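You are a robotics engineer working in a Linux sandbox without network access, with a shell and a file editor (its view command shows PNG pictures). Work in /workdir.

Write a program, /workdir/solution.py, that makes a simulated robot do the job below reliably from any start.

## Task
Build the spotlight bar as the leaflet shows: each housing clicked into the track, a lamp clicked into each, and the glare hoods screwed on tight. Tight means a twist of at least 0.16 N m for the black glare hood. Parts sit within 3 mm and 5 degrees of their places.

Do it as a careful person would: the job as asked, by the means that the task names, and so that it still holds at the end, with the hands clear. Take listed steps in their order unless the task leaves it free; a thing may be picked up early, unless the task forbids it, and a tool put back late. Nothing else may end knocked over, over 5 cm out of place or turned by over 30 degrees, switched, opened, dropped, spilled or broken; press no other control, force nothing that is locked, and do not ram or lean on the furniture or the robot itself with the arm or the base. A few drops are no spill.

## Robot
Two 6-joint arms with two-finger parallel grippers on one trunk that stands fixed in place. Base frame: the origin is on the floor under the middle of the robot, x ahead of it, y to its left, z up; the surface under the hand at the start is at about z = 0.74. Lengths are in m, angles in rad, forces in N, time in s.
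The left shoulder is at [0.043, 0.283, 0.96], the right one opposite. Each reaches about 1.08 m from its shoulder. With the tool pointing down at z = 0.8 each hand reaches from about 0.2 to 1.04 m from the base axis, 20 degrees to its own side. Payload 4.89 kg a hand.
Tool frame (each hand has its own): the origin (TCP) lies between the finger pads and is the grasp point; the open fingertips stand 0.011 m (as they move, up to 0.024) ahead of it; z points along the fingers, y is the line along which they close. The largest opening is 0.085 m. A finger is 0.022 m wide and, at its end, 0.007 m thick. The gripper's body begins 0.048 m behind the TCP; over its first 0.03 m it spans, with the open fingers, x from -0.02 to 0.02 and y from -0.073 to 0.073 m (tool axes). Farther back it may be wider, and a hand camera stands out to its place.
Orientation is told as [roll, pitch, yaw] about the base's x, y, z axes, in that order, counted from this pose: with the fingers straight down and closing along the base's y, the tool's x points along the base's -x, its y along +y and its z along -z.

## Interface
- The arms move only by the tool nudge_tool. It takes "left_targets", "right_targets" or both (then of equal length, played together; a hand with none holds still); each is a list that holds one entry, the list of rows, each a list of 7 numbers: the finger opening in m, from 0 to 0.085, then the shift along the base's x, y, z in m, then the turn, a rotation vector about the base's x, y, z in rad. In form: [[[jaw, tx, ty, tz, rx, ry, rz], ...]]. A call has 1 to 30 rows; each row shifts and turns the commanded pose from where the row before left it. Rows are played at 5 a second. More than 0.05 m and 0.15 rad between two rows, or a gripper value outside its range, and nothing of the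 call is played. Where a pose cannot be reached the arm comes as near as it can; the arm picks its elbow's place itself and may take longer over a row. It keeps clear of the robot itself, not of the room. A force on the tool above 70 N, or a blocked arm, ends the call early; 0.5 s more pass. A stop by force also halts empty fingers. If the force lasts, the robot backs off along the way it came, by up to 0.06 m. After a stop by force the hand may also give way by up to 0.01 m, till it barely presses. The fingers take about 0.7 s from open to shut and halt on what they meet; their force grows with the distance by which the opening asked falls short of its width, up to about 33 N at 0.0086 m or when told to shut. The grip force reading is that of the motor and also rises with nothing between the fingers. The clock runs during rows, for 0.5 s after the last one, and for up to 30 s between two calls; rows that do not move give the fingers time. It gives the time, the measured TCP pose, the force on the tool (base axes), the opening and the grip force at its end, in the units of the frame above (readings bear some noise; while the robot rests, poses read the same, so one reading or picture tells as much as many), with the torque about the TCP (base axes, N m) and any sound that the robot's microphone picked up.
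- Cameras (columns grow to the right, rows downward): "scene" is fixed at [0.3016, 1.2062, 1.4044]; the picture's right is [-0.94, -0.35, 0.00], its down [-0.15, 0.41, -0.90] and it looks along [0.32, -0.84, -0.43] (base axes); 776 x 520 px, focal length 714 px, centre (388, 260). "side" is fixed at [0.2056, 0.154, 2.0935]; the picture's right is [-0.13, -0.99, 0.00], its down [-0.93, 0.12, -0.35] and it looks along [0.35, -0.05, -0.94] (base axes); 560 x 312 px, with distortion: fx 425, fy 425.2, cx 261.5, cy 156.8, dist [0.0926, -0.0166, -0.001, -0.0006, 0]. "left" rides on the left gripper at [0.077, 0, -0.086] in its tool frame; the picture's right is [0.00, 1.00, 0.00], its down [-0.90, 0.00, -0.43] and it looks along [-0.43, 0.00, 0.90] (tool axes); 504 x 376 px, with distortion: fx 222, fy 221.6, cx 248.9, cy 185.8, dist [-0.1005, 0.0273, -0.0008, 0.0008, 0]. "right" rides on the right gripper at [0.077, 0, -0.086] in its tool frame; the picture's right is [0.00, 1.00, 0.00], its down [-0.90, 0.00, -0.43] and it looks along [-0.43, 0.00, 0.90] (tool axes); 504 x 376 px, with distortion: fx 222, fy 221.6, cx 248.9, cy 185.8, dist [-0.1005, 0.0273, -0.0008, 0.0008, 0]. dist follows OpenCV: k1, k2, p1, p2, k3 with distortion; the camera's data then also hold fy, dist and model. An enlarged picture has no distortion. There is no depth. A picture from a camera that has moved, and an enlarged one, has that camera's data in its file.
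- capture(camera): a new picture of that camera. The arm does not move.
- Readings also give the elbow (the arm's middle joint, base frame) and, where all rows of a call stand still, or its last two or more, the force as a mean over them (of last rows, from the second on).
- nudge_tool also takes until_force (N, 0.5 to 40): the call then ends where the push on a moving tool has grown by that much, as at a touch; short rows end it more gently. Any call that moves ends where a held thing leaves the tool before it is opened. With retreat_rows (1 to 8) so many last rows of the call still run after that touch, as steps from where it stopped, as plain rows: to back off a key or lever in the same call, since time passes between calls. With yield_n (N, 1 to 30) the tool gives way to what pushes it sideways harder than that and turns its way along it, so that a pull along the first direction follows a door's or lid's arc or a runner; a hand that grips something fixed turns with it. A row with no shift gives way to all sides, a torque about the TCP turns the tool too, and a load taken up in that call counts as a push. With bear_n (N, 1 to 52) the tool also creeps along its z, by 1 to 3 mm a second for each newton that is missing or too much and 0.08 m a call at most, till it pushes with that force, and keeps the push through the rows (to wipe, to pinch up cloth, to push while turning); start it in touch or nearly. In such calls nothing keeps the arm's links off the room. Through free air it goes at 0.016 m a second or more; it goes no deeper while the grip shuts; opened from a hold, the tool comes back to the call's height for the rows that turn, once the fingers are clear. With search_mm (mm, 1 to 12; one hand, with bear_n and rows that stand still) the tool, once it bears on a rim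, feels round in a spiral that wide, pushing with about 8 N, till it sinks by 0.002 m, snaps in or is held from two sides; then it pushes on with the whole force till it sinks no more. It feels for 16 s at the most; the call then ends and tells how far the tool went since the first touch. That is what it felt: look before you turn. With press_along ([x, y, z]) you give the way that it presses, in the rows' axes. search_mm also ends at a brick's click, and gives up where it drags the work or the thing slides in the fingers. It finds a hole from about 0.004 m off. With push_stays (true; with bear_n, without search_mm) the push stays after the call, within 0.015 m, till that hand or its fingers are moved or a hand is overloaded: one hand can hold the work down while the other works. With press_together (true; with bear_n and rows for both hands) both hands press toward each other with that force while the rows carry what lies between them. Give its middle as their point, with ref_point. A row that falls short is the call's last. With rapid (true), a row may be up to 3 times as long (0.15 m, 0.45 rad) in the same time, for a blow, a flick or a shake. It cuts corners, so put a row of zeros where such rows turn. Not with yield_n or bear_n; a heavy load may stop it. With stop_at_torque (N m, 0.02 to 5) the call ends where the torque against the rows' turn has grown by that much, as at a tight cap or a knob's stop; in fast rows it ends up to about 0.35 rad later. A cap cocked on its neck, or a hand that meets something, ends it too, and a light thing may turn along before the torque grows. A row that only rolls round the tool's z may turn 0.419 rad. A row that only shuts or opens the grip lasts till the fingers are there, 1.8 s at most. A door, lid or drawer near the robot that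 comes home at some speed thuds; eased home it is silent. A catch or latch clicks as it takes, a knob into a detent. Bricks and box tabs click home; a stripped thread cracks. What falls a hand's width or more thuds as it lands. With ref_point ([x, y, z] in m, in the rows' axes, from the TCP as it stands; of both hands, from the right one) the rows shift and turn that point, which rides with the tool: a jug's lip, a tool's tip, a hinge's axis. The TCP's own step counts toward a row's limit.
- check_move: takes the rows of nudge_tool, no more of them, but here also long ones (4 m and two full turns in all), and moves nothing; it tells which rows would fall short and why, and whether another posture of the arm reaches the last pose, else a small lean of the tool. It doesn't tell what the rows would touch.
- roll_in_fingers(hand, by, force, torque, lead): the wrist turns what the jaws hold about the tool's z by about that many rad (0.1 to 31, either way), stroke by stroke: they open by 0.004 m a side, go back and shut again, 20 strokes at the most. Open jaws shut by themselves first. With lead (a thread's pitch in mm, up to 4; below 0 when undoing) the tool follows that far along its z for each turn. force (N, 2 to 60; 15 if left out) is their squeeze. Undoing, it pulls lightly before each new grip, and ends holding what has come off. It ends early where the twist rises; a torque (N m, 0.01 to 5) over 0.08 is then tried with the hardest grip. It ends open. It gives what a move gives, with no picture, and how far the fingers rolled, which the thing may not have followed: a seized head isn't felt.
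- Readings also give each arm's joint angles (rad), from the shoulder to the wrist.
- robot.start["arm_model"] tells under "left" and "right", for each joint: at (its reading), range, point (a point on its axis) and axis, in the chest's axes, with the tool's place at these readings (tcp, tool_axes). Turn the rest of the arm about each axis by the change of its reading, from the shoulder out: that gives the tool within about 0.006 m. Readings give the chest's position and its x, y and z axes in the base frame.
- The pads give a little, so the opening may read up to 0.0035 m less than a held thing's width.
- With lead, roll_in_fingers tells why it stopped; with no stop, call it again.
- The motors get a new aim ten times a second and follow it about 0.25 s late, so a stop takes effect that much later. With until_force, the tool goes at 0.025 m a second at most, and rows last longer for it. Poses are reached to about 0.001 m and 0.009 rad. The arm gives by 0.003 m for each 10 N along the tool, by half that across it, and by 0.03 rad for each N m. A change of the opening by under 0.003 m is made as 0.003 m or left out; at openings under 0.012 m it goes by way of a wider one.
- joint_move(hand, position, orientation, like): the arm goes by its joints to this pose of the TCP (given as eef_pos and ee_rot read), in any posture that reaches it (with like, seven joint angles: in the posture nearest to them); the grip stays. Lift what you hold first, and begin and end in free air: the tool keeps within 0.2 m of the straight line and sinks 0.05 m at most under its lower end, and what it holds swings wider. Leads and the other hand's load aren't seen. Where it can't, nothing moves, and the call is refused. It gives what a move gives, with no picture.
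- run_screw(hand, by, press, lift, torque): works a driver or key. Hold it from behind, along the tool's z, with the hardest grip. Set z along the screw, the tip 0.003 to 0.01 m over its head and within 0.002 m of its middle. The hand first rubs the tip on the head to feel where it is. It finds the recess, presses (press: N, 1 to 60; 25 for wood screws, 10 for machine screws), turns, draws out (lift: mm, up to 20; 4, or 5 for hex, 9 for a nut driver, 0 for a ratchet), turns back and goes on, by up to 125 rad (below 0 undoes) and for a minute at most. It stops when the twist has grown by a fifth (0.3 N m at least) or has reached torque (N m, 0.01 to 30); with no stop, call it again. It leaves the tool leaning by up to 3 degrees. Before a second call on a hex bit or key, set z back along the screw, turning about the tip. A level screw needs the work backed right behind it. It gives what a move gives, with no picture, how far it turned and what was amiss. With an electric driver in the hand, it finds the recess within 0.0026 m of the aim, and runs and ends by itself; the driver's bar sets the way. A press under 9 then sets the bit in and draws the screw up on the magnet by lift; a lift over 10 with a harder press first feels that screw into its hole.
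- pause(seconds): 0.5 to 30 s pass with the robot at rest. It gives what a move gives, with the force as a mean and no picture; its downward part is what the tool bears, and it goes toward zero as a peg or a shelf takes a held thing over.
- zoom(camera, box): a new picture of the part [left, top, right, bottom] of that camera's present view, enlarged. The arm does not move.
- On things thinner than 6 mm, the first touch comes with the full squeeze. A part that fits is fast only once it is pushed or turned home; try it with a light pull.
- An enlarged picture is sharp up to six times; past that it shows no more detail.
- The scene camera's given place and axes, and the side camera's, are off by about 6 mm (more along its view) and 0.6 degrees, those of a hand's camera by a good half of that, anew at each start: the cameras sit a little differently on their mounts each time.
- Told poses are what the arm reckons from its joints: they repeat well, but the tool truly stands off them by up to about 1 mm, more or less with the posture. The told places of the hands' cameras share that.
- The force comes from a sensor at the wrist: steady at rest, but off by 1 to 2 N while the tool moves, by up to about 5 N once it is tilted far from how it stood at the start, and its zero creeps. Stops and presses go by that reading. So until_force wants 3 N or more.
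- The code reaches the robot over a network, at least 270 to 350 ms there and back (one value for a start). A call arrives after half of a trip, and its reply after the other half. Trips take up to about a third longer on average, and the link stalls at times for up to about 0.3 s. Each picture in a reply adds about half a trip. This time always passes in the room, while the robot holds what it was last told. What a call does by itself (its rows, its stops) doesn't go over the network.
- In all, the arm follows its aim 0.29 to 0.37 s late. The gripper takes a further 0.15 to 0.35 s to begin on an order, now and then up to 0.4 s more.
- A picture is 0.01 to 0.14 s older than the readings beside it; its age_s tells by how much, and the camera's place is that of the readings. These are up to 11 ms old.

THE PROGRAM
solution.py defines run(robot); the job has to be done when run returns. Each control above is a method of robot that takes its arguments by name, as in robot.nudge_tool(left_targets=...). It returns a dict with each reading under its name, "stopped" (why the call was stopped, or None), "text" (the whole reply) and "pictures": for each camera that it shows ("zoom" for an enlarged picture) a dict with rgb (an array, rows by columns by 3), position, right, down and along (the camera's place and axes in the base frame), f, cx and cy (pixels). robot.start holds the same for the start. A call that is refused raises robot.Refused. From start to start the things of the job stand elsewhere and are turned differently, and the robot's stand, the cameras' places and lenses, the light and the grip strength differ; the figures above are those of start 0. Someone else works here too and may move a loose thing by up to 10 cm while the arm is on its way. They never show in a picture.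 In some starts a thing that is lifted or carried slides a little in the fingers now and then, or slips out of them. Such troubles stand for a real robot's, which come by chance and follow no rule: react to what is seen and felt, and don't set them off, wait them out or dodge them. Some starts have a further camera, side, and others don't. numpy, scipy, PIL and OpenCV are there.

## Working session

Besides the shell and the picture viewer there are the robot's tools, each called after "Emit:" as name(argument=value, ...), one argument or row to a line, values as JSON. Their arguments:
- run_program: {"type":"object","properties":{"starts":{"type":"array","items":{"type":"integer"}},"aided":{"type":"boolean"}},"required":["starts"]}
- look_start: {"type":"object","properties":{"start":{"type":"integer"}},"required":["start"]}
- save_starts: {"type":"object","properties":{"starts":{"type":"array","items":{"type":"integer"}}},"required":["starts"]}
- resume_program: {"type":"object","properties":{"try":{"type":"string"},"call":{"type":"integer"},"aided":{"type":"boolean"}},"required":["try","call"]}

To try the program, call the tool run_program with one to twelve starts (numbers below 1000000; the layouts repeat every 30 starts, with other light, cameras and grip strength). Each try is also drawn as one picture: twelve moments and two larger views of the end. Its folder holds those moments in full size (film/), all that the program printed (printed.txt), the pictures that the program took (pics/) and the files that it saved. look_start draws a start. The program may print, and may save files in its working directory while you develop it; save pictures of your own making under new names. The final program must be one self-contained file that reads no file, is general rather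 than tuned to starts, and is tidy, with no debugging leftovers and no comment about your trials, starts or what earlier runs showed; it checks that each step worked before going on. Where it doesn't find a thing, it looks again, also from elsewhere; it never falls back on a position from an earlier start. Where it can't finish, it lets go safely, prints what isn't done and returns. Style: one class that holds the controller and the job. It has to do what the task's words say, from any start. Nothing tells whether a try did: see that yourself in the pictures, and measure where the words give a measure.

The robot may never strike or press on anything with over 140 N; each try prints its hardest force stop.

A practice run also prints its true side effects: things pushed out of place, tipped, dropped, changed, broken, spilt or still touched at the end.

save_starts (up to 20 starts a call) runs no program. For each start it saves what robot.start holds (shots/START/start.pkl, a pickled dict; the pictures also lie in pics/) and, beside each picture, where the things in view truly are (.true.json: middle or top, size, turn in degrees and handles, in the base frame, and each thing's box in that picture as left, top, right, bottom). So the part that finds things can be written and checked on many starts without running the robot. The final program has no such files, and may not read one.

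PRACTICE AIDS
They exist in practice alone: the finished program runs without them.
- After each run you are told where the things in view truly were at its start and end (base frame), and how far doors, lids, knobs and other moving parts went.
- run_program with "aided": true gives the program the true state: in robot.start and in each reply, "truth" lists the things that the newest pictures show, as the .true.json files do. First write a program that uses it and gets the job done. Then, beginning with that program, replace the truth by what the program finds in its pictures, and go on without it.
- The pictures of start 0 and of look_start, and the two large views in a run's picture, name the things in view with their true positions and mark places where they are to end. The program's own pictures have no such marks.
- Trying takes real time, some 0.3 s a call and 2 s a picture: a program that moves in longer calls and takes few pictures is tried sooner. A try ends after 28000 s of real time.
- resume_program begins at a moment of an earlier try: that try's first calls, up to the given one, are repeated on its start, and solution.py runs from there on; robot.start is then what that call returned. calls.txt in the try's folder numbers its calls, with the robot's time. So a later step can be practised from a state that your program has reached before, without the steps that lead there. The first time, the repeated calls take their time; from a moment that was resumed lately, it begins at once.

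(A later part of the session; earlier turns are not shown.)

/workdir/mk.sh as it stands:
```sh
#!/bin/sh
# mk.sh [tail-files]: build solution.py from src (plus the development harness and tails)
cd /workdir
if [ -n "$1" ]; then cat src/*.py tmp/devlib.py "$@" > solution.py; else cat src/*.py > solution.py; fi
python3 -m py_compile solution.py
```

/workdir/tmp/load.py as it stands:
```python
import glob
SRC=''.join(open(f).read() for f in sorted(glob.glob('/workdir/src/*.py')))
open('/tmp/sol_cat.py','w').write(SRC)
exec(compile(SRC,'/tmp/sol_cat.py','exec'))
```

```bash
cd /workdir; cat src/g_job.py
```

```text
    # ------------------------------------------------------------------ handling a part

    def go(self, hand, goal):
        if not self.travel(hand, goal):
            raise Trouble("the arm didn't get there")

    def settle(self, hand, goal, tip=np.zeros(3)):
        """Brings the tool to a pose, with care for where this point of it comes to stand."""
        if not self.slide(hand, goal, until_force=8):
            raise Trouble("the hand met something")
        for _ in range(2):
            off = carry(goal, tip) - carry(self.tool(hand), tip)
            if np.linalg.norm(off[:2]) > 0.0007:
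                self.slide(hand, shifted(self.tool(hand), 0.8 * off))

    def lower(self, hand, by, force):
        """Goes straight down until it touches; tells whether it did."""
        self.slide(hand, shifted(self.tool(hand), -Z * by), 0.004, until_force=force)
        return bool(self.now["stopped"])

    def shut_on(self, hand, thing):
        self.set_jaw(hand, 2 * thing.shape.radius - 0.011)
        if not self.is_holding(hand, thing):
            raise Trouble(f"the fingers didn't get the {thing.kind}")

    def check_neighbours(self, view):
        """Makes sure that the loose things in plain view are still where they were."""
        for thing in self.loose(*STEPS):
            if np.linalg.norm(centre(thing) - view.tool[:3, 3]) < 0.22:
                match = self.match(thing, view, 0.001, self.things)
                if match and len(match.good) > 40 and self.best_views(thing, [view]) and self.sight(thing, view) < 0.5:
                    raise Trouble(f"a {thing.kind} isn't where it was")

    def ribs(self, hood, view):
        """How plainly a view shows the ribs that run round a hood's threaded end."""
        to_camera = inverse(self.camera(view)) @ hood.pose
        eye = inverse(to_camera)[:3, 3]
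        angles = np.arctan2(eye[1], eye[0]) + np.linspace(-0.9, 0.9, 180)
        ring = hood.shape.radius * np.c_[np.cos(angles), np.sin(angles), 0 * angles]
        grid = self.pixels(view, carry(to_camera, ring + np.linspace(0.009, 0.019, 21)[:, None, None] * Z))
        shades = cv2.remap(np.log(view.image.mean(2) + 5), *np.float32(grid).transpose(2, 0, 1), cv2.INTER_LINEAR).mean(0)
        shades = np.clip(shades - ndimage.median_filter(shades, 35), -0.05, 0.05)
        return abs(np.mean(shades * np.hanning(180) * np.exp(1j * RIBS * angles)))

    def find_threaded_end(self, hand, hood):
        """Finds out by its ribs which way a hood points; tells whether that is as it was thought."""
        view, options = self.look(hand, centre(hood), 0.05), []
        up = hood.pose[2, :3]
        turns = [up * np.pi / 2 * quarters for quarters in range(4)] if abs(up[2]) < 0.3 else [0 * X, np.pi * X]
        for probe in [Thing("hood", tipped(hood, vector)) for vector in turns]:
            share = self.fit([probe], [view], self.resting_slack(probe, 0.006), (8, 5, 3, 2, 1), self.others(hood))
            options.append((-share - 200 * self.ribs(probe, view) - 0.3 * (not options), probe.pose))
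        start, hood.pose = hood.pose, self.cheapest(options)[1]
        return start[:3, 2] @ hood.pose[:3, 2] > 0.7

    def pick(self, thing, hand, lean, pose, opening):
        """Takes a thing up; tells whether it did, which it doesn't if a close look calls for another grip."""
        self.attempt, self.jaw[hand], self.sounds = (hand, pose), opening, ""
        self.make_way(hand)
        for _ in range(3):
            self.go(hand, shifted(pose, Z * HOVER))
            view, planned = self.look(hand), pose
            in_doubt = thing.kind == "hood" and ("hood" in self.slipped or thing.pose[2, 2] < 0.9) and thing.troubles < 2
            if in_doubt and not self.find_threaded_end(hand, thing):
                thing.troubles += 1
                return False
            if self.sight(thing, view) < LIKELY:
                self.forget(thing)
                raise Trouble(f"the {thing.kind} isn't where it was")
            pose = min(self.grips(thing, lean), key=lambda option: angle_between(option, planned), default=None)
            if pose is None or np.linalg.norm(pose[:3, 3] - planned[:3, 3]) < 0.006:
                break
        self.check_neighbours(view)
        if pose is None or not self.has_room(hand, pose, [thing]):
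            self.failed.append(self.attempt)
            return False
        self.settle(hand, shifted(pose, Z * 0.05))
        if self.lower(hand, self.tool(hand)[2, 3] - pose[2, 3], 5):
            raise Trouble(f"the fingers met something on their way to the {thing.kind}")
        self.shut_on(hand, thing)
        thing.in_hand = inverse(self.tool(hand)) @ thing.pose
        thing.in_hand[1, 3] -= carry(thing.in_hand, Z * thing.shape.grip)[1]
        self.things.remove(thing)
        self.held[hand] = thing
        thing.troubles = 0
        if not self.rise(hand, HOVER):
            raise Trouble(f"the {thing.kind} didn't come up")
        return True

    def measure_load(self, hand, view, hiding=()):
        """Finds how the part sits in the fingers now; it is taken to have slid only if the picture says so."""
        thing, axes = self.held[hand], view.tool[:3, :3]
        expected, axis = view.tool @ thing.in_hand, axes @ thing.in_hand[:3, 2]
        probe = Thing(thing.kind, expected)
        probe.in_hand, probe.shape = thing.in_hand, HELD_SHAPES[thing.kind]
        pivot, best = carry(expected, Z * thing.shape.grip), (0.0, expected)
        guesses = [(0.001, 0.006, 0, 0, 0.06)] + [(0.004, 0.05, sag, swing, 0.03 * (swing == 0)) for swing in
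                                                  (0, -0.25, 0.25, -0.55, 0.55) for sag in (0.002, 0.01, 0.019)]
        for slip, tilt, sag, swing, bonus in guesses:
            spin, slack = turn(axes[:, 1] * swing), np.zeros((6, 6))
            probe.pose = frame(pivot - spin @ pivot + sag * axes[:, 2], spin) @ expected
            slack[:3, :3] = axes * [slip, 0.0008, slip]
            slack[3:, 3:] = np.transpose([tilt * axes[:, 1], 0.12 * spin @ axis, 0.008 * np.cross(spin @ axis, axes[:, 1])])
            share = self.fit([probe], [view], slack, (10, 7, 4, 2.5, 1.5, 1, 0.7)[2 * (sag == 0):], hiding)
            best = max(best, (share + bonus, probe.pose), key=lambda entry: entry[0])
            if best[0] > 0.97:
                break
        if best[0] < FOUND:
            raise Trouble(f"the {thing.kind} isn't in the fingers as it was")
        thing.pose, thing.in_hand = best[1], inverse(view.tool) @ best[1]

    def look_at_load(self, hand, also=()):
        """An enlarged picture of the held part's telling edges, and of these places."""
        thing = self.held[hand]
        places = carry(self.tool(hand) @ thing.in_hand, HELD_SHAPES[thing.kind].edges[:, :3])
        return self.look(hand, np.vstack([places, *also]), 0.012)

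    def let_go(self, hand):
        """Opens the fingers and takes the hand up and away."""
        thing = self.held[hand]
        thing.pose, thing.in_hand, thing.troubles, self.held[hand] = self.tool(hand) @ thing.in_hand, None, 0, None
        self.set_jaw(hand, 2 * thing.shape.radius + 0.014)
        self.things.append(thing)
        self.rise(hand, HOVER)

    def set_down(self, hand, seats):
        """Sets the held part down at a free spot, if it can be where it is easy to take up again."""
        thing = self.held[hand]
        found = self.best_set_down(hand, thing, thing.in_hand, seats) or self.best_set_down(hand, thing, thing.in_hand, ())
        if not found:
            raise Trouble(f"there is no place to set the {thing.kind} down")
        self.attempt = hand, found[1]
        self.go(hand, shifted(found[1], Z * HOVER))
        self.lower(hand, HOVER + 0.006, 5)
        self.let_go(hand)

    def push_free(self, things):
        """Pushes the first of these things that can be pushed to where there is more room round it."""
        thing, push = next(((thing, push) for thing in things if (push := self.best_push(thing))), (None, None))
        if push:
            hand, pose, way = push
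            self.attempt, self.jaw[hand] = (hand, pose), SHUT
            self.make_way(hand)
            self.go(hand, shifted(pose, Z * HOVER))
            self.rest(hand)
            if not self.lower(hand, self.tool(hand)[2, 3] - pose[2, 3], 5):
                self.slide(hand, shifted(pose, way), 0.004, until_force=6)
                self.slide(hand, shifted(self.tool(hand), -0.1 * way))
            self.forget(thing)

    # ------------------------------------------------------------------ building a part in

    def sight_bar(self, view, sideways):
        start = self.track.pose
        reaches = (10, 6, 4, 2.5, 1.5, 1, 0.7) if sideways > 0.003 else (2.5, 1.5, 1, 0.7)
        if self.fit(self.built(), [view], (sideways, 0.0003, 0.001, 4 * sideways), reaches, self.things) < 0.55:
            self.put(self.track, start)
            raise Trouble("the track isn't where it was")

    def aim(self, hand, seat):
        """The tool's pose, nearest to its present one, that holds the part in its seat."""
        thing, tool = self.held[hand], self.tool(hand)
        home = self.home(thing.kind, seat)
        across = (inverse(home) @ tool @ thing.in_hand)[:3, 0]
        spin = np.arctan2(across[1], across[0])
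        return spun(home, np.pi * np.round(spin / np.pi) if thing.kind == "housing" else spin) @ inverse(thing.in_hand)

    def height_left(self, hand, seat):
        """How far the held part stands above its home."""
        thing = self.held[hand]
        return (inverse(self.home(thing.kind, seat)) @ self.tool(hand) @ thing.in_hand)[2, 3]

    def is_in(self, hand, seat):
        return self.height_left(hand, seat) < self.held[hand].shape.catch + 0.0027 or self.has_clicked()

    def enter(self, hand, seat):
        """Lines the held part up with its seat and lowers it in, as far as it goes without force."""
        thing = self.held[hand]
        shape = thing.shape
        mouth = carry(self.home(thing.kind, seat), [(x, 0, shape.entry) for x in (-shape.radius - 0.012, shape.radius + 0.012)])
        for offset in ((0, 0), (0, 0), (0, 1), (0, -1), (1, 0), (-1, 0)):
            self.go(hand, shifted(self.aim(hand, seat), Z * (shape.entry + HOVER)))
            self.measure_load(hand, self.look_at_load(hand))
            self.sight_bar(self.look(hand), 0.006)
            self.sight_bar(self.look(hand, mouth, 0.025), 0.001)
            goal = self.aim(hand, seat)
            if not self.has_room(hand, goal, self.seats[seat]):
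                return False
            aside = self.track.pose[:3, :2] @ offset * 0.0015
            self.settle(hand, shifted(goal, Z * (shape.entry + 0.004) + aside), thing.in_hand[:3, 3])
            self.lower(hand, shape.entry + 0.006, 6)
            if not self.is_in(hand, seat) and self.height_left(hand, seat) < shape.entry - 0.001:
                self.lower(hand, self.height_left(hand, seat) + 0.004, 14)
            if self.is_in(hand, seat):
                return True
            self.rise(hand, shape.entry + 0.02 - self.height_left(hand, seat), 0.008)
        raise Trouble(f"the {thing.kind} doesn't go into its seat")

    def press_home(self, hand):
        """Presses down until a click is heard; tells whether it was."""
        for force in (28, 40):
            if not self.has_clicked():
                self.rest(hand, 7, bear_n=force, press_along=[0, 0, -1])
        return self.has_clicked()

    def build_in(self, hand, seats):
        """Puts the held part into one of these seats; a housing or a lamp is clicked in."""
        thing = self.held[hand]
        if thing.troubles > 1:
            self.set_down(hand, seats)
            return self.get_bearings()
        placing = self.best_placing(hand, thing, thing.in_hand, seats)
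        if not placing:
            return self.set_down(hand, seats)
        _, pose, seat = placing
        self.attempt = hand, pose
        self.make_way(hand)
        self.go(hand, shifted(pose, Z * (thing.shape.entry + HOVER)))
        if not self.enter(hand, seat):
            return self.set_down(hand, seats)
        clicked = thing.kind != "hood" and self.press_home(hand)
        self.let_go(hand)
        self.seats[seat].append(thing)
        thing.pose = self.on_seat(thing.kind, seat)
        if clicked:
            self.note_fast(seat)

    def note_fast(self, seat):
        thing = self.seats[seat][-1]
        thing.pose = self.home(thing.kind, seat)
        self.fast.add(thing)
        self.sounds = ""

    def come_over(self, hand, pose, opening):
        """Brings the empty hand over a pose at the bar and sights the bar; returns the pose as it now asks it."""
        local = inverse(self.track.pose) @ pose
        self.attempt, self.jaw[hand] = (hand, pose), opening
        self.make_way(hand)
        self.go(hand, shifted(pose, Z * HOVER))
        self.sight_bar(self.look(hand), 0.006)
        return self.track.pose @ local

    def push_in(self, seat):
        """Pushes a part that lies in its seat home by its rim. If it lies flush and doesn't click
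        under the hardest push, it has clicked already."""
        thing, opening = self.seats[seat][-1], 0.028
        rim = thing.pose @ frame(Z * thing.shape.length)
        poses = [(10 * lean, spun(rim, spin) @ frame(rotation=turn(Y * lean) @ turn(Z * np.pi) @ DOWN)
                  @ frame(-Z * fingertip(opening))) for lean in (0, 0.2) for spin in np.arange(12) * np.pi / 6]
        plan = self.cheapest((extra + cost, hand, pose) for hand in HANDS for extra, pose in poses
                             if (cost := self.stance(hand, pose, opening, self.seats[seat])) is not None)
        if not plan:
            raise Trouble(f"no hand can push the {thing.kind} in")
        hand, self.sounds = plan[1], ""
        pose = self.come_over(hand, plan[2], opening)
        self.settle(hand, shifted(pose, Z * 0.02))
        touched = self.lower(hand, 0.026, 5)
        flush = self.tool(hand)[2, 3] < pose[2, 3] + 0.001
        is_home = touched and (self.press_home(hand) or flush)
        self.rise(hand, HOVER)
        if not is_home:
            self.seats[seat].pop()
            raise Trouble(f"the {thing.kind} doesn't click in")
        self.note_fast(seat)

    # ------------------------------------------------------------------ screwing a hood on

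    def swing(self, hand, seat):
        """The widest arc through which the hand can turn a hood clockwise, and the tool's pose at its start."""
        options, step = [], 2 * np.pi / 21
        for _, lean in LEANS[0]:
            poses = [spun(self.home("hood", seat), -step * i) @ self.grip(PARTS["hood"], lean) for i in range(21)]
            costs = 2 * [self.stance(hand, pose, HOOD_OPEN, self.seats[seat]) for pose in poses]
            for first, pose in enumerate(poses):
                run = list(itertools.takewhile(lambda cost: cost is not None, costs[first:first + 16]))
                if len(run) > 4:
                    options.append((8 * lean - step * len(run) + 0.5 * max(run), step * (len(run) - 1), hand, pose))
            if options and self.cheapest(options)[0] < -2:
                break
        return self.cheapest(options) or (None,)

    def twist(self, hand, axis):
        """The torque on the tool about an upright axis."""
        return self.now[hand + "_torque"][2] + np.cross(self.tool(hand)[:3, 3] - axis, self.force(hand))[2]

    def roll(self, hand, axis, angle, sink=0.0, **options):
        """Turns the tool clockwise about an upright axis while it sinks; tells whether it ran without a stop."""
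        count, start = int(np.ceil(abs(angle) / 0.145)), self.tool(hand)
        poses = [frame(axis - Z * sink * share, turn(-Z * angle * share)) @ frame(-axis) @ start
                 for share in np.arange(count + 1) / count]
        return self.play(hand, self.steps(poses + poses[-1:] * min(3, 30 - count)), **options)

    def draw_tight(self, hand, axis, zero):
        """Turns on in small steps until the twist is high enough; tells whether it got so."""
        twists = [0.0]
        for count in range(10):
            self.roll(hand, axis, 0.05, 0.0003)
            twists.append(self.twist(hand, axis) - zero)
            if twists[-1] > TIGHT and twists[-2] > 0.8 * TIGHT or count > 0 and twists[-1] < 0.06:
                break
        return min(twists[-2:]) > 0.8 * TIGHT

    def tighten(self, seat):
        """Screws the hood that lies on a seat's thread down, stroke by stroke, until it is tight."""
        hood = self.seats[seat][-1]
        plan = self.cheapest(self.swing(hand, seat) for hand in HANDS)
        if not plan:
            raise Trouble("no hand can turn the hood")
        _, arc, hand, start = plan
        start = shifted(self.come_over(hand, start, HOOD_OPEN), Z * 0.002)
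        axis, stroke = hood.pose[:3, 3], arc - 0.5
        self.settle(hand, shifted(start, Z * 0.04))
        if self.lower(hand, self.tool(hand)[2, 3] - start[2, 3], 5):
            raise Trouble("the fingers met something on their way to the hood")
        while hood not in self.fast and hood.turned < 2 * THREAD:
            self.settle(hand, start)
            zero = self.twist(hand, axis)
            self.shut_on(hand, hood)
            self.rise(hand, -0.001)
            tight = not self.roll(hand, axis, stroke, stroke * LEAD, stop_at_torque=0.08) and self.draw_tight(hand, axis, zero)
            rolled = wrap(turn_vector(start[:3, :3] @ self.tool(hand)[:3, :3].T)[2] - arc / 2) + arc / 2
            if tight and hood.turned + rolled < 0.5 * THREAD:
                self.roll(hand, axis, -min(rolled, 4.3), -rolled * LEAD)
                raise Trouble("the hood jams before it is down")
            hood.turned += max(rolled, 0.5)
            self.set_jaw(hand, HOOD_OPEN)
            if tight:
                self.note_fast(seat)
            else:
                self.roll(hand, axis, -min(rolled, 4.3))
        self.rise(hand, HOVER)
        if hood not in self.fast:
            self.seats[seat].pop().turned = 0.0
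            raise Trouble("the hood doesn't get tight")

    # ------------------------------------------------------------------ the job

    def next_move(self, kind, seats):
        """Builds one more part of a kind in, or brings one into a better place for that."""
        things = self.loose(kind)
        plans = [(*plan, thing) for thing in things if (plan := self.direct(thing, seats))]
        direct = bool(plans)
        plans = plans or itertools.islice(((*plan, thing) for thing in things if (plan := self.relay(thing, seats))), 1)
        plan = self.cheapest(plans)
        if not plan:
            others = [thing for thing in self.loose(*STEPS) if things and thing not in things]
            self.push_free(things + sorted(others, key=self.room_round))
            raise Trouble(f"no {kind} could be taken")
        _, hand, lean, pose, opening, thing = plan
        if self.pick(thing, hand, lean, pose, opening):
            (self.build_in if direct else self.set_down)(hand, seats)

    def next_step(self):
        """Does the next thing that the leaflet asks for; tells whether there was one."""
        for level, kind in enumerate(STEPS):
            for seat, parts in enumerate(self.seats):
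                if len(parts) == level + 1 and parts[-1] not in self.fast:
                    (self.tighten if kind == "hood" else self.push_in)(seat)
                    return True
            if seats := self.open_seats(kind):
                if hand := next((hand for hand in HANDS if self.held[hand]), None):
                    self.build_in(hand, seats)
                else:
                    self.next_move(kind, seats)
                return True
        return False

    def get_clear(self):
        """Takes the hands up from whatever they are at; only a part that is well held comes along."""
        for hand in HANDS:
            if not self.held[hand] and self.now[hand + "_finger_force"] > 5:
                self.set_jaw(hand, min(WIDE, self.width(hand) + 0.014))
            if self.tool(hand)[2, 3] < self.table + 0.19:
                self.rise(hand, HOVER)

    def get_bearings(self):
        """Finds everything; the first time, the cameras are calibrated on the track too."""
        views = self.look_round()
        if not self.bar_known:
            raise Trouble("the track isn't to be seen")
        if todo := [hand for hand in HANDS[::-1] if hand not in self.calibrated]:
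            self.calibrated.update(hand for hand in todo if self.calibrate(hand))
            self.take_stock(views)

    def note_trouble(self, trouble):
        print(f"Looking again, since {trouble}.")
        self.failed += [self.attempt] if self.attempt else []
        self.attempt = None
        for load in filter(None, self.held.values()):
            load.troubles += 1

    def leave(self):
        """Puts down what the hands still hold, takes them clear and prints what isn't done."""
        for hand in HANDS:
            with contextlib.suppress(Trouble, self.robot.Refused):
                if self.held[hand]:
                    self.set_down(hand, ())
            with contextlib.suppress(Trouble, self.robot.Refused):
                if self.held[hand]:
                    self.lower(hand, self.tool(hand)[2, 3] - self.table - 0.02, 5)
                    self.let_go(hand)
                self.get_clear()
                self.travel(hand, PARKED[hand])
        for kind in STEPS:
            if count := 3 - sum(thing.kind == kind for thing in self.fast):
                print(f"Not done: {count} of the 3 {kind}s not {'screwed on' if kind == 'hood' else 'clicked in'}.")

    def work(self):
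        setbacks = []
        while setbacks.count(len(self.fast)) < PATIENCE:
            try:
                self.get_clear()
                if not any(self.held.values()):
                    self.get_bearings()
                for _ in range(30):
                    if not self.next_step():
                        return self.leave()
                raise Trouble("the work doesn't get on")
            except (Trouble, self.robot.Refused) as trouble:
                self.note_trouble(trouble)
                setbacks.append(len(self.fast))
        self.leave()


def run(robot):
    SpotlightBar(robot).work()
```

```bash
cd /workdir; cat tmp/dev1.py tmp/sab.py tmp/devlib.py tmp/off.py tmp/fl.py; ls runs | tail -40
```

```text
class Dev(DevMixin, SpotlightBar):
    SNAP = False

    def say(s, *a):
        print(f'[{s.robot.n}]', *a)

    def sight(s, thing, view):
        s.shares = []; r = super().sight(thing, view); s.say('sight', thing.kind, s.shares, centre(thing), round(np.degrees(np.arccos(np.clip(thing.pose[2, 2], -1, 1)))))
        return r

    def take_stock(s, views):
        s.views = views; s.checkpoint(f's{s.robot.n}'); s.views = None
        r = super().take_stock(views)
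        s.say('stock', r, 'table', round(s.table, 4), ' '.join(f'{t.kind[:4]}{np.round(centre(t), 3).tolist()}' for t in s.things))
        pickle.dump([(t.kind, t.pose) for t in s.things], open(f'things_{s.robot.n}.pkl', 'wb'))
        return r

    def add_fallen(s, thing):
        super().add_fallen(thing); s.say('fallen', thing.kind, centre(thing), 'tilt', round(np.degrees(np.arccos(np.clip(thing.pose[2, 2], -1, 1)))), thing in s.built(), thing in s.fast, thing.agree)

    def ribs(s, hood, view):
        r = super().ribs(hood, view); s.say('ribs', round(200 * r, 2), round(s.share, 2)); return r

    def calibrate(s, hand):
        r = super().calibrate(hand); s.say('calibrate', hand, r, s.table); return r

    def look(s, hand, *a):
        v = super().look(hand, *a); s.last_view = v
        s.__dict__.setdefault('names', {})[id(v.image)] = s.robot.n
        s.checkpoint(f'v{s.robot.n}'); return v

    def sight_bar(s, view, sideways):
        p = s.track.pose
        try: super().sight_bar(view, sideways)
        finally:
            d = inverse(p) @ s.track.pose
            s.say('bar', np.round(d[:3, 3] * 1000, 1), round(turn_vector(d[:3, :3])[2], 4), 'share', round(s.share, 2))
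            if s.SNAP: s.snap(view, s.built(), 'bar')

    def fit(s, *a, **k):
        s.share = super().fit(*a, **k); s.shares = getattr(s, 'shares', [])[-8:] + [round(float(s.share), 2)]; return s.share

    def agreement(s, thing, views):
        r = super().agreement(thing, views); thing.agree = round(float(r), 2)
        if thing in s.built(): s.say('sits', thing.kind, round(r, 2))
        return r

    def measure_load(s, hand, view, hiding=()):
        th = s.held[hand]; p = th.in_hand; s.shares = []
        try: super().measure_load(hand, view, hiding)
        finally:
            d = inverse(p) @ th.in_hand
            s.say('load', th.kind, np.round(d[:3, 3] * 1000, 1), np.round(turn_vector(d[:3, :3]), 3), s.shares)
            if s.SNAP:
                pr = Thing(th.kind, view.tool @ th.in_hand); pr.in_hand, pr.shape = th.in_hand, HELD_SHAPES[th.kind]
                s.snap(view, [pr], 'load')

    def pick(s, thing, hand, lean, pose, opening):
        s.say('PICK', thing.kind, hand, round(lean, 2), pose[:3, 3], round(opening, 3)); return super().pick(thing, hand, lean, pose, opening)

    def best_push(s, thing):
        r = super().best_push(thing); s.say('PUSH FREE', thing.kind, centre(thing), r and (r[0], r[2])); return r

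    def set_down(s, hand, seats):
        s.say('SET DOWN'); return super().set_down(hand, seats)

    def height_left(s, hand, seat):
        h = super().height_left(hand, seat)
        if getattr(s, 'said', None) != s.robot.n: s.say('left', round(h * 1000, 1), s.force(hand)); s.said = s.robot.n
        return h

    def press_home(s, hand):
        n = s.robot.n; r = super().press_home(hand); s.say('press', r, s.robot.n - n, s.force(hand)); return r

    def push_in(s, seat):
        s.say('PUSH IN', seat); return super().push_in(seat)

    def tighten(s, seat):
        s.say('TIGHTEN', seat); s.total = 0; return super().tighten(seat)

    def roll(s, hand, axis, angle, sink=0.0, **k):
        a = s.tool(hand); r = super().roll(hand, axis, angle, sink, **k)
        if angle > 0:
            s.total += wrap(turn_vector(a[:3, :3] @ s.tool(hand)[:3, :3].T)[2] - angle / 2) + angle / 2
            s.say('roll', round(angle, 2), 'total', round(s.total, 2), 'twist', round(s.twist(hand, axis), 3), s.force(hand))
        return r

    def next_step(s):
        s.checkpoint(s.robot.n)
        return super().next_step()

    def get_clear(s):
        return super().get_clear()

    def note_trouble(s, t):
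        s.say('RECOVER'); super().note_trouble(t); s.checkpoint(f'{s.robot.n}_r')


def run(robot):
    import io, contextlib
    buf = io.StringIO(); t0 = time.time()
    S = Dev(Tap(robot))
    try:
        with contextlib.redirect_stdout(buf): S.work()
    finally:
        open('log.txt', 'w').write(buf.getvalue())
        L = buf.getvalue().splitlines()
        print('fast', len(S.fast), 'calls', S.robot.n, 'real', round(time.time() - t0), '|', ' | '.join(l.replace('Looking again, since ', '') for l in L if not l.startswith('[') or 'PUSH' in l or 'DOWN' in l))


class Sab(Dev):
    """drops parts on purpose"""
    def pick(s, thing, *a):
        s.fuse = None
        r = super().pick(thing, *a)
        if r and s.quota[thing.kind] > 0 and s.rng.random() < 0.75:
            s.fuse = s.rng.choice([0, 0, 0, 0, 0, 1, 1, 2])
        return r

    def next_step(s):
        return len(s.fast) < UPTO and super().next_step()

    def note_trouble(s, t):
        super().note_trouble(t); s.tr = getattr(s, 'tr', []) + [str(t)]
        if 'slipped' not in str(t) and s.tr[-3:] == [str(t)] * 3: raise SystemError('loop')

    def play(s, hand, steps, **o):
        th = s.held[hand]
        if th and getattr(s, 'fuse', None) is not None:
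            s.fuse -= 1
            if s.fuse < 0:
                s.fuse = None; s.quota[th.kind] -= 1
                if 'bear_n' not in o: super().play(hand, steps[:s.rng.integers(len(steps) // 5, len(steps)) + 1], **o)
                print('DROP', th.kind, s.robot.n, (s.tool(hand) @ th.in_hand)[:3, 3].round(3))
                j = s.jaw[hand]; z = [0.0] * 6
                s.note(s.robot.nudge_tool(**{hand + '_targets': [[[2 * th.shape.radius + 0.004] + z] * 4]}))
                s.note(s.robot.nudge_tool(**{hand + '_targets': [[[2 * th.shape.radius + 0.004, 0, 0, 0.02, 0, 0, 0]] * 2]}))
                s.jaw[hand] = 2 * th.shape.radius + 0.012
                return super().play(hand, np.zeros((1, 6)))
        return super().play(hand, steps, **o)


def run(robot):
    import io, contextlib
    buf = io.StringIO(); t0 = time.time()
    S = Sab(Tap(robot)); S.rng = np.random.default_rng(int(robot.start['pictures']['left']['rgb'].sum())); S.quota = dict(QUOTA)
    try:
        with contextlib.redirect_stdout(buf), contextlib.suppress(SystemError): S.work()
    finally:
        open('log.txt', 'w').write(buf.getvalue())
        L = buf.getvalue().splitlines()
        print('fast', len(S.fast), 'calls', S.robot.n, 'real', round(time.time() - t0), '|', ' | '.join(l.replace('Looking again, since ', '').replace(' has slipped out of the fingers', '!') for l in L if not l.startswith('[') or 'PUSH' in l or 'DOWN' in l or 'fallen' in l))


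QUOTA = {'housing': 0, 'lamp': 3, 'hood': 3}; UPTO = 10


# ====================================================================== development harness
import pickle, time, os, copy
np.set_printoptions(precision=4, suppress=True, linewidth=200)
KINDS = {'white lighting track': 'track', 'white spot housing': 'housing', 'reflector lamp': 'lamp',
         'black glare hood': 'hood', 'leaflet': 'leaflet', 'wooden lamp block': 'block'}


def truth_things(truth):
    out = []
    for t in truth:
        k = KINDS[t['name']]; c = np.array(t['centre']); R = turn(Z * np.radians(t['yaw']))
        if k == 'housing' and t['tilt'] > 45:
            R = R @ turn(X * np.pi / 2); p = frame(c - R @ PARTS[k].middle, R); p[2, 3] = 0.7625
        elif k == 'leaflet':
            R = R @ turn(Z * np.pi / 2); p = frame(c - R @ X * 0.0965, R); p[2, 3] = 0.74
        elif k == 'block':
            p = frame([c[0], c[1], 0.74], R @ turn(Z * np.pi / 2))
        else:
            p = frame([c[0], c[1], t['foot_top_z'][0]], R)
        out.append(Thing(k, p))
    return out


class Tap:
    def __init__(s, robot, n=0):
        s._r = robot; s.start = robot.start; s.Refused = robot.Refused; s.n = n; s.log = open('tap.txt', 'a')

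    def __getattr__(s, name):
        f = getattr(s._r, name)

        def g(**k):
            o = f(**k); s.n += 1
            h = k.get('hand') or k.get('camera') or ('left' if 'left_targets' in k else 'right')
            if h not in HANDS: h = 'left'
            rows = k.get(h + '_targets')
            arg = {a: b for a, b in k.items() if not a.endswith('targets')}
            if rows: arg['rows'] = (len(rows[0]), np.round(rows[0][-1][0], 4).item(), np.round(np.sum(rows[0], 0)[1:], 4).tolist())
            extra = [l for l in o['text'].split('\n') if not l.startswith(('left_', 'right_', 'clock', 'chest')) and 'joints allow' not in l]
            if name in ('capture', 'zoom'):
                s.log.write(f"{s.n} {name} {h}\n")
            else:
                s.log.write(f"{s.n} t={o.get('clock')} {name} {h} {arg} -> p{o.get(h+'_eef_pos')} r{o.get(h+'_ee_rot')} F{o.get(h+'_contact_force')} T{o.get(h+'_torque')} w{o.get(h+'_width')} g{o.get(h+'_finger_force')} stop={o.get('stopped')} {extra}\n")
            s.log.flush()
            return o
        return g


def draw(S, view, things, hiding=()):
    im = np.ascontiguousarray(view.image.clip(0, 255).astype(np.uint8))
    for th in things:
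        m = SpotlightBar.match(S, th, view, 0.0007, [t for t in list(things) + list(hiding) if t is not th])
        if m:
            for p, g in zip(m.places, m.good):
                cv2.circle(im, (int(p[0] * 16), int(p[1] * 16)), 14, (0, 255, 0) if g else (255, 0, 0), -1, cv2.LINE_AA, 4)
    return im


def picfile(d, n):
    import glob
    calls = [int(l.split()[0]) for l in open(d + '/tap.txt') if l.split()[1] in ('capture', 'zoom')]
    files = sorted((f for f in glob.glob(d + '/pics/*.png') if '/000_' not in f), key=lambda f: int(os.path.basename(f).split('_')[0]))
    return files[len(files) - len(calls) + calls.index(n)]


class DevMixin:
    def snap(s, view, things, name):
        cv2.imwrite(f'v_{s.robot.n:03d}_{name}.png', draw(s, view, things)[..., ::-1])

    def checkpoint(s, name):
        d = {k: v for k, v in s.__dict__.items() if k not in ('robot',)}
        d['now'] = {k: v for k, v in s.now.items() if k != 'pictures'}
        names = s.__dict__.get('names', {})
        class P(pickle.Pickler):
            def persistent_id(_, o):
                if isinstance(o, Thing): return ('T', id(o), o.kind, o.pose.tolist(), None if o.in_hand is None else o.in_hand.tolist(), {k: v for k, v in vars(o).items() if k not in ('kind', 'pose', 'in_hand', 'shape')})
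                if isinstance(o, np.ndarray) and o.ndim == 3 and o.shape[2] == 3 and o.size > 1e5: return ('I', names.get(id(o)), o.shape)
        P(open(f'ck_{name}.pkl', 'wb')).dump((s.robot.n, d))

    @classmethod
    def restore(cls, robot, path):
        made = {}
        class U(pickle.Unpickler):
            def persistent_load(_, p):
                if p[0] == "I":
                    f = p[1] and robot is None and picfile(os.path.dirname(path), p[1])
                    return cv2.imread(f)[..., ::-1].copy() if f else np.zeros(p[2], np.uint8)
                if p[1] not in made:
                    made[p[1]] = t = Thing(p[2], np.array(p[3])); t.in_hand = None if p[4] is None else np.array(p[4]); vars(t).update(*p[5:6])
                return made[p[1]]
        n, d = U(open(path, 'rb')).load()
        s = cls.__new__(cls); s.__dict__.update(d); s.names = {}
        if robot is not None:
            s.robot = Tap(robot, n); s.now.update({k: v for k, v in robot.start.items() if k != 'pictures'})
        else:
            s.robot = SimpleNamespace(n=n)
        return s
exec(open('/workdir/tmp/load.py').read()); exec(open('/workdir/tmp/devlib.py').read())
import sys, re, json, glob
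class Off(DevMixin,SpotlightBar): pass
def rundir(r):
    return r if os.path.isdir(str(r)) else sorted(glob.glob(f'/workdir/runs/*_start{r}'))[-1]
def ck(r,name): return Off.restore(None,f'{rundir(r)}/ck_{name}.pkl')
def oldview(S,r,n):
    """view n rebuilt from the tap log"""
    d=rundir(r); L=open(d+'/tap.txt').read().splitlines(); hand=L[n-1].split()[2]
    l=[l for l in L[:n] if f'nudge_tool {hand}' in l][-1]
    S.now[hand+'_eef_pos'],S.now[hand+'_ee_rot']=[eval(x) for x in re.search(r'-> p(\[.*?\]) r(\[.*?\])',l).groups()]
    S.now[hand+'_width']=float(re.search(r' w([\d.]+)',l).group(1))
    f=picfile(d,n); p=json.load(open(f[:-3]+'json')); p['rgb']=cv2.imread(f)[...,::-1].copy()
    return S.view(hand,p)
def drawm(S,view,things,hiding=None,scale=1):
    im=cv2.resize(view.image,None,fx=scale,fy=scale,interpolation=cv2.INTER_CUBIC)
    for th in things:
        m=S.match(th,view,0.0007,list(things)+list(S.things if hiding is None else hiding))
        if m:
            for p,g in zip((m.places+0.5)*scale-0.5,m.good):
                cv2.circle(im,(int(p[0]*16),int(p[1]*16)),18,(0,255,0) if g else (255,0,0),-1,cv2.LINE_AA,4)
    return im
def crop(S,view,th,im,scale,half=150):
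    c=((S.pixels(view,carry(inverse(S.camera(view)),centre(th)))+0.5)*scale).astype(int)
    return cv2.getRectSubPix(im,(2*half,2*half),(float(c[0]),float(c[1])))
def show(ims,cols,path='/workdir/tmp/m.png'):
    h=max(i.shape[0] for i in ims); w=max(i.shape[1] for i in ims); rows=-(-len(ims)//cols)
    out=np.zeros((rows*h,cols*w,3),np.uint8)
    for k,i in enumerate(ims): out[k//cols*h:k//cols*h+i.shape[0],k%cols*w:k%cols*w+i.shape[1]]=i
    cv2.imwrite(path,out[...,::-1])
def probe(S,view,th):
    pr=Thing(th.kind,view.tool@th.in_hand); pr.in_hand,pr.shape=th.in_hand,HELD_SHAPES[th.kind]; return pr
exec(open('/workdir/tmp/off.py').read())
def end_truth(S):
    T={}
    for L in S.truths:
        for t in L:
            if t['name'] in KINDS: T[(t['name'],tuple(np.round(t['centre'],2)))]=t
    return list(T.values())
def tilt(p): return round(float(np.degrees(np.arccos(np.clip(p[2,2],-1,1)))))
def cmp(T,th):
    L=[t for t in T if KINDS[t['name']]==th.kind]
    if not L: return f'{np.round(centre(th),3)} tilt {tilt(th.pose)}'
    t=min(L,key=lambda t:np.linalg.norm(np.array(t['centre'])-centre(th)))
    return f"d={np.round((centre(th)-t['centre'])*1000).astype(int).tolist()} tilt {tilt(th.pose)}/{t['tilt']}"
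011_start0
012_start0
013_start0
014_start0
015_start0
016_start0
017_start62
018_start62
019_start100
019_start104
019_start107
019_start110
019_start114
019_start116
019_start91
019_start94
020_start122
020_start125
020_start129
020_start132
020_start136
020_start138
020_start139
020_start147
021_start151
021_start160
021_start173
021_start184
022_start200
022_start205
022_start206
022_start211
022_start217
022_start223
022_start227
022_start231
023_start243
023_start252
023_start259
023_start268
```

```bash
cd /workdir; cp -r src src_ctx5; ./mk.sh; wc solution.py
```

```text
 1728 10960 91488 solution.py
```

Emit:
run_program(
  starts=[303,305,306,307],
)

```text
start 303: the program ran to its end; ended at 900 s after 307 calls; force stops 0; side effects: none; picture: runs/024_start303/film.png
truly, at the start (base frame, m): white lighting track middle [0.518, -0.156, 0.753], turned 180.0 degrees; white spot housing middle [0.724, 0.122, 0.762], turned 64.0 degrees; white spot housing middle [0.653, 0.299, 0.762], turned 59.0 degrees; white spot housing middle [0.51, 0.189, 0.762], turned -6.0 degrees; reflector lamp middle [0.688, -0.353, 0.782], turned -55.0 degrees; reflector lamp middle [0.743, -0.314, 0.782], turned -55.0 degrees; reflector lamp middle [0.799, -0.275, 0.782], turned -55.0 degrees; black glare hood middle [0.56, -0.044, 0.762], turned 132.0 degrees; black glare hood middle [0.572, -0.4, 0.762], turned -9.0 degrees; black glare hood middle [0.676, -0.026, 0.762], turned 154.0 degrees; leaflet middle [0.964, -0.089, 0.873], turned -91.0 degrees; wooden lamp block middle [0.743, -0.314, 0.757], turned -55.0 degrees
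truly, at the end (base frame, m): white lighting track middle [0.518, -0.157, 0.753], turned 180.0 degrees; white spot housing middle [0.643, -0.157, 0.8], turned 0.0 degrees; white spot housing middle [0.393, -0.157, 0.8], turned 0.0 degrees; white spot housing middle [0.518, -0.157, 0.8], turned 0.0 degrees; reflector lamp middle [0.518, -0.157, 0.844], turned -25.0 degrees; reflector lamp middle [0.643, -0.157, 0.844], turned -55.0 degrees; reflector lamp middle [0.393, -0.157, 0.844], turned -25.0 degrees; black glare hood middle [0.393, -0.157, 0.863], turned 109.0 degrees; black glare hood middle [0.518, -0.157, 0.863], turned 54.0 degrees; black glare hood middle [0.643, -0.157, 0.863], turned 155.0 degrees

start 305: the program ran to its end; ended at 997 s after 337 calls; force stops 0; side effects: none; picture: runs/024_start305/film.png
truly, at the start (base frame, m): white lighting track middle [0.673, -0.051, 0.753], turned -88.0 degrees; white spot housing middle [0.389, 0.265, 0.762], turned 176.0 degrees; white spot housing middle [0.733, 0.246, 0.762], turned 118.0 degrees; white spot housing middle [0.817, 0.101, 0.762], turned 138.0 degrees; reflector lamp middle [0.557, -0.323, 0.782], turned -97.0 degrees; reflector lamp middle [0.624, -0.332, 0.782], turned -97.0 degrees; reflector lamp middle [0.692, -0.34, 0.782], turned -97.0 degrees; black glare hood middle [0.552, 0.208, 0.762], turned -62.0 degrees; black glare hood middle [0.506, -0.074, 0.762], turned 101.0 degrees; black glare hood middle [0.778, -0.014, 0.762], turned -47.0 degrees; wooden lamp block middle [0.624, -0.332, 0.757], turned -97.0 degrees; leaflet middle [0.959, -0.025, 0.873], turned -90.0 degrees
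truly, at the end (base frame, m): white lighting track middle [0.673, -0.051, 0.753], turned -88.0 degrees; white spot housing middle [0.668, 0.074, 0.8], turned 92.0 degrees; white spot housing middle [0.678, -0.176, 0.8], turned 93.0 degrees; white spot housing middle [0.673, -0.051, 0.8], turned 93.0 degrees; reflector lamp middle [0.668, 0.074, 0.844], turned -68.0 degrees; reflector lamp middle [0.678, -0.176, 0.844], turned -94.0 degrees; reflector lamp middle [0.673, -0.051, 0.844], turned -64.0 degrees; black glare hood middle [0.668, 0.074, 0.863], turned -71.0 degrees; black glare hood middle [0.673, -0.051, 0.863], turned 123.0 degrees; black glare hood middle [0.678, -0.176, 0.863], turned -92.0 degrees
Looking again, since the housing isn't where it was.

start 306: the program ran to its end; ended at 965 s after 328 calls; force stops 0; side effects: none; picture: runs/024_start306/film.png
truly, at the start (base frame, m): white lighting track middle [0.751, 0.015, 0.753], turned -84.0 degrees; white spot housing middle [0.561, 0.093, 0.762], turned -72.0 degrees; white spot housing middle [0.81, 0.293, 0.762], turned -72.0 degrees; white spot housing middle [0.741, 0.43, 0.762], turned 58.0 degrees; reflector lamp middle [0.666, -0.282, 0.782], turned -92.0 degrees; reflector lamp middle [0.734, -0.284, 0.782], turned -92.0 degrees; reflector lamp middle [0.802, -0.286, 0.782], turned -92.0 degrees; black glare hood middle [0.498, 0.35, 0.762], turned 167.0 degrees; black glare hood middle [0.578, 0.286, 0.762], turned -137.0 degrees; black glare hood middle [0.568, -0.241, 0.762], turned -123.0 degrees; wooden lamp block middle [0.734, -0.284, 0.757], turned -92.0 degrees; leaflet middle [0.981, -0.029, 0.873], turned -87.0 degrees
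truly, at the end (base frame, m): white lighting track middle [0.751, 0.016, 0.753], turned -84.0 degrees; white spot housing middle [0.765, -0.108, 0.8], turned -84.0 degrees; white spot housing middle [0.751, 0.016, 0.8], turned 96.0 degrees; white spot housing middle [0.737, 0.14, 0.8], turned 97.0 degrees; reflector lamp middle [0.737, 0.14, 0.844], turned -55.0 degrees; reflector lamp middle [0.751, 0.016, 0.844], turned -55.0 degrees; reflector lamp middle [0.765, -0.108, 0.844], turned -85.0 degrees; black glare hood middle [0.737, 0.14, 0.863], turned 132.0 degrees; black glare hood middle [0.765, -0.108, 0.863], turned -166.0 degrees; black glare hood middle [0.751, 0.016, 0.863], turned -86.0 degrees
Looking again, since the housing isn't where it was.

start 307: the program ran to its end; ended at 1028 s after 353 calls; force stops 0; side effects: none; picture: runs/024_start307/film.png
truly, at the start (base frame, m): white lighting track middle [0.657, -0.144, 0.753], turned -2.0 degrees; white spot housing middle [0.845, -0.005, 0.762], turned -146.0 degrees; white spot housing middle [0.776, 0.11, 0.762], turned 91.0 degrees; white spot housing middle [0.868, 0.256, 0.762], turned -116.0 degrees; reflector lamp middle [0.763, -0.316, 0.782], turned -84.0 degrees; reflector lamp middle [0.831, -0.308, 0.782], turned -84.0 degrees; reflector lamp middle [0.898, -0.301, 0.782], turned -84.0 degrees; black glare hood middle [0.577, 0.145, 0.762], turned 74.0 degrees; black glare hood middle [0.581, -0.007, 0.762], turned 11.0 degrees; black glare hood middle [0.715, 0.007, 0.762], turned -130.0 degrees; wooden lamp block middle [0.831, -0.308, 0.757], turned -84.0 degrees
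truly, at the end (base frame, m): white lighting track middle [0.657, -0.143, 0.753], turned -2.0 degrees; white spot housing middle [0.657, -0.143, 0.8], turned -2.0 degrees; white spot housing middle [0.782, -0.147, 0.8], turned -2.0 degrees; white spot housing middle [0.533, -0.139, 0.8], turned -2.0 degrees; reflector lamp middle [0.657, -0.143, 0.844], turned -56.0 degrees; reflector lamp middle [0.782, -0.147, 0.844], turned -85.0 degrees; reflector lamp middle [0.533, -0.139, 0.844], turned -55.0 degrees; black glare hood middle [0.657, -0.143, 0.863], turned 71.0 degrees; black glare hood middle [0.533, -0.139, 0.863], turned 18.0 degrees; black glare hood middle [0.782, -0.147, 0.863], turned -96.0 degrees
Looking again, since the fingers didn't get the hood.
```

```bash
cd /workdir; ls runs/024_start307 | head; cat runs/023_start243/log.txt | tail -60
```

```text
calls.txt
film
film.png
pics
printed.txt
solution.py
[93] bar [0.1 0.3 0. ] -0.0009 share 0.99
[96] left 1.1 [-5.7 -1.7  3.1]
[97] press True 1 [-10.    0.1  26.5]
[99] PICK lamp right 0.0 [ 0.7994 -0.2744  0.8167] 0.053
[102] sight lamp [0.98] [ 0.7981 -0.2736  0.7821] 0
[102] sight lamp [0.89] [ 0.7427 -0.3125  0.7821] 0
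[102] sight lamp [0.86] [ 0.687  -0.3518  0.7821] 0
[102] sight lamp [0.98] [ 0.7981 -0.2736  0.7822] 0
[108] load lamp [-0.7 -0.1 -0.3] [0.005 0.002 0.003] [0.65, 0.44, 0.46, 0.65, 0.67, 0.47, 0.6, 0.54, 0.36]
[109] bar [-0.1 -0.1 -0.2] 0.0014 share 0.88
[110] bar [-0.2 -0.3  0.1] -0.0012 share 0.95
DROP lamp 111 [ 0.393 -0.154  0.872]
[114] RECOVER
Looking again, since the lamp has slipped out of the fingers.
[132] fallen lamp [ 0.3937 -0.156   0.8451] tilt 0 True False 0.92
[132] stock True table 0.74 trac[0.519, -0.156, 0.753] leaf[0.877, -0.088, 0.762] hood[0.572, -0.4, 0.762] hood[0.676, -0.027, 0.762] hood[0.56, -0.044, 0.762] lamp[0.744, -0.313, 0.782] lamp[0.688, -0.352, 0.782] bloc[0.737, -0.315, 0.757] hous[0.394, -0.156, 0.8] hous[0.519, -0.156, 0.8] hous[0.644, -0.157, 0.8] lamp[0.394, -0.156, 0.845]
[132] PUSH IN 0
[135] bar [-1.   0.3  0.2] 0.0012 share 0.92
[138] press True 1 [-3.8  6.6 27.2]
[139] PICK lamp right 0.0 [ 0.7437 -0.3131  0.8167] 0.053
[142] sight lamp [0.95] [ 0.7426 -0.3127  0.7822] 0
[142] sight lamp [0.95] [ 0.7426 -0.3127  0.7822] 0
[142] sight lamp [0.88] [ 0.6873 -0.3517  0.7821] 0
DROP lamp 147 [ 0.692 -0.234  0.876]
[150] RECOVER
Looking again, since the lamp has slipped out of the fingers.
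[168] fallen lamp [ 0.663  -0.2435  0.7553] tilt 70 False False 0.81
[168] stock True table 0.74 trac[0.519, -0.155, 0.753] leaf[0.878, -0.088, 0.762] hood[0.572, -0.4, 0.762] hood[0.677, -0.026, 0.762] hood[0.56, -0.044, 0.762] lamp[0.688, -0.351, 0.782] bloc[0.737, -0.315, 0.757] hous[0.394, -0.155, 0.8] hous[0.519, -0.155, 0.8] hous[0.644, -0.156, 0.8] lamp[0.394, -0.155, 0.844] lamp[0.663, -0.243, 0.755]
[168] PICK lamp right 0.0 [ 0.6879 -0.3514  0.8168] 0.053
[170] sight lamp [0.94] [ 0.6871 -0.3515  0.7822] 0
[170] sight hood [1.0] [ 0.5711 -0.3994  0.7623] 0
[170] sight lamp [0.94] [ 0.6871 -0.3515  0.7823] 0
[170] sight lamp [0.63, 0.55] [ 0.6622 -0.2436  0.7553] 71
DROP lamp 175 [ 0.54  -0.181  0.91 ]
[178] RECOVER
Looking again, since the lamp has slipped out of the fingers.
[196] stock True table 0.74 trac[0.518, -0.156, 0.753] leaf[0.878, -0.088, 0.762] hood[0.572, -0.4, 0.762] hood[0.677, -0.026, 0.762] hood[0.56, -0.044, 0.762] bloc[0.737, -0.315, 0.757] hous[0.393, -0.156, 0.8] hous[0.518, -0.156, 0.8] hous[0.643, -0.156, 0.8] lamp[0.393, -0.156, 0.844] lamp[0.663, -0.245, 0.755] lamp[0.708, -0.267, 0.754]
[196] PICK lamp right -1.57 [ 0.6505 -0.2395  0.776 ] 0.053
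[198] sight lamp [0.73, 0.74] [ 0.6618 -0.2445  0.7552] 72
[198] sight hood [1.0] [ 0.5711 -0.3999  0.7621] 0
[198] sight lamp [0.74, 0.75] [ 0.6619 -0.2445  0.7552] 73
[202] SET DOWN
[206] PICK lamp left 0.79 [0.5754 0.071  0.7691] 0.053
[209] sight lamp [0.34, 0.43] [0.6006 0.0962 0.7584] 90
[209] RECOVER
Looking again, since the lamp isn't where it was.
[227] stock False table 0.74 trac[0.519, -0.155, 0.753] leaf[0.878, -0.088, 0.762] hood[0.572, -0.4, 0.762] hood[0.677, -0.027, 0.762] hood[0.56, -0.043, 0.762] bloc[0.737, -0.315, 0.757] hous[0.394, -0.155, 0.8] hous[0.519, -0.156, 0.8] hous[0.644, -0.156, 0.8] lamp[0.394, -0.155, 0.844] lamp[0.708, -0.268, 0.754]
[257] fallen lamp [0.6059 0.1018 0.7547] tilt 67 False False 0.78
[257] stock True table 0.74 trac[0.518, -0.156, 0.753] leaf[0.877, -0.088, 0.762] hood[0.572, -0.4, 0.762] hood[0.676, -0.027, 0.762] hood[0.56, -0.044, 0.762] bloc[0.737, -0.315, 0.757] hous[0.393, -0.156, 0.8] hous[0.518, -0.156, 0.8] hous[0.643, -0.156, 0.8] lamp[0.393, -0.156, 0.844] lamp[0.708, -0.267, 0.754] lamp[0.606, 0.102, 0.755]
[257] PICK lamp left 0.79 [0.5855 0.0815 0.7783] 0.053
[260] sight lamp [0.53, 0.72] [0.6063 0.1018 0.7499] 75
[262] sight lamp [0.45, 0.57] [0.6063 0.1018 0.7499] 75
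[262] RECOVER
Looking again, since the lamp isn't where it was.
[280] fallen lamp [0.6065 0.1018 0.754 ] tilt 67 False False 0.76
[280] stock True table 0.74 trac[0.519, -0.156, 0.753] leaf[0.877, -0.088, 0.762] hood[0.572, -0.401, 0.762] hood[0.677, -0.026, 0.762] hood[0.56, -0.044, 0.762] bloc[0.737, -0.315, 0.757] hous[0.394, -0.156, 0.8] hous[0.519, -0.156, 0.8] hous[0.644, -0.156, 0.8] lamp[0.394, -0.156, 0.844] lamp[0.708, -0.268, 0.754] lamp[0.606, 0.102, 0.754]
[280] PICK lamp right 0.79 [0.5861 0.0816 0.7777] 0.053
[282] sight lamp [0.52, 0.65] [0.6065 0.1018 0.754 ] 67
[282] RECOVER
Looking again, since the lamp isn't where it was.
```

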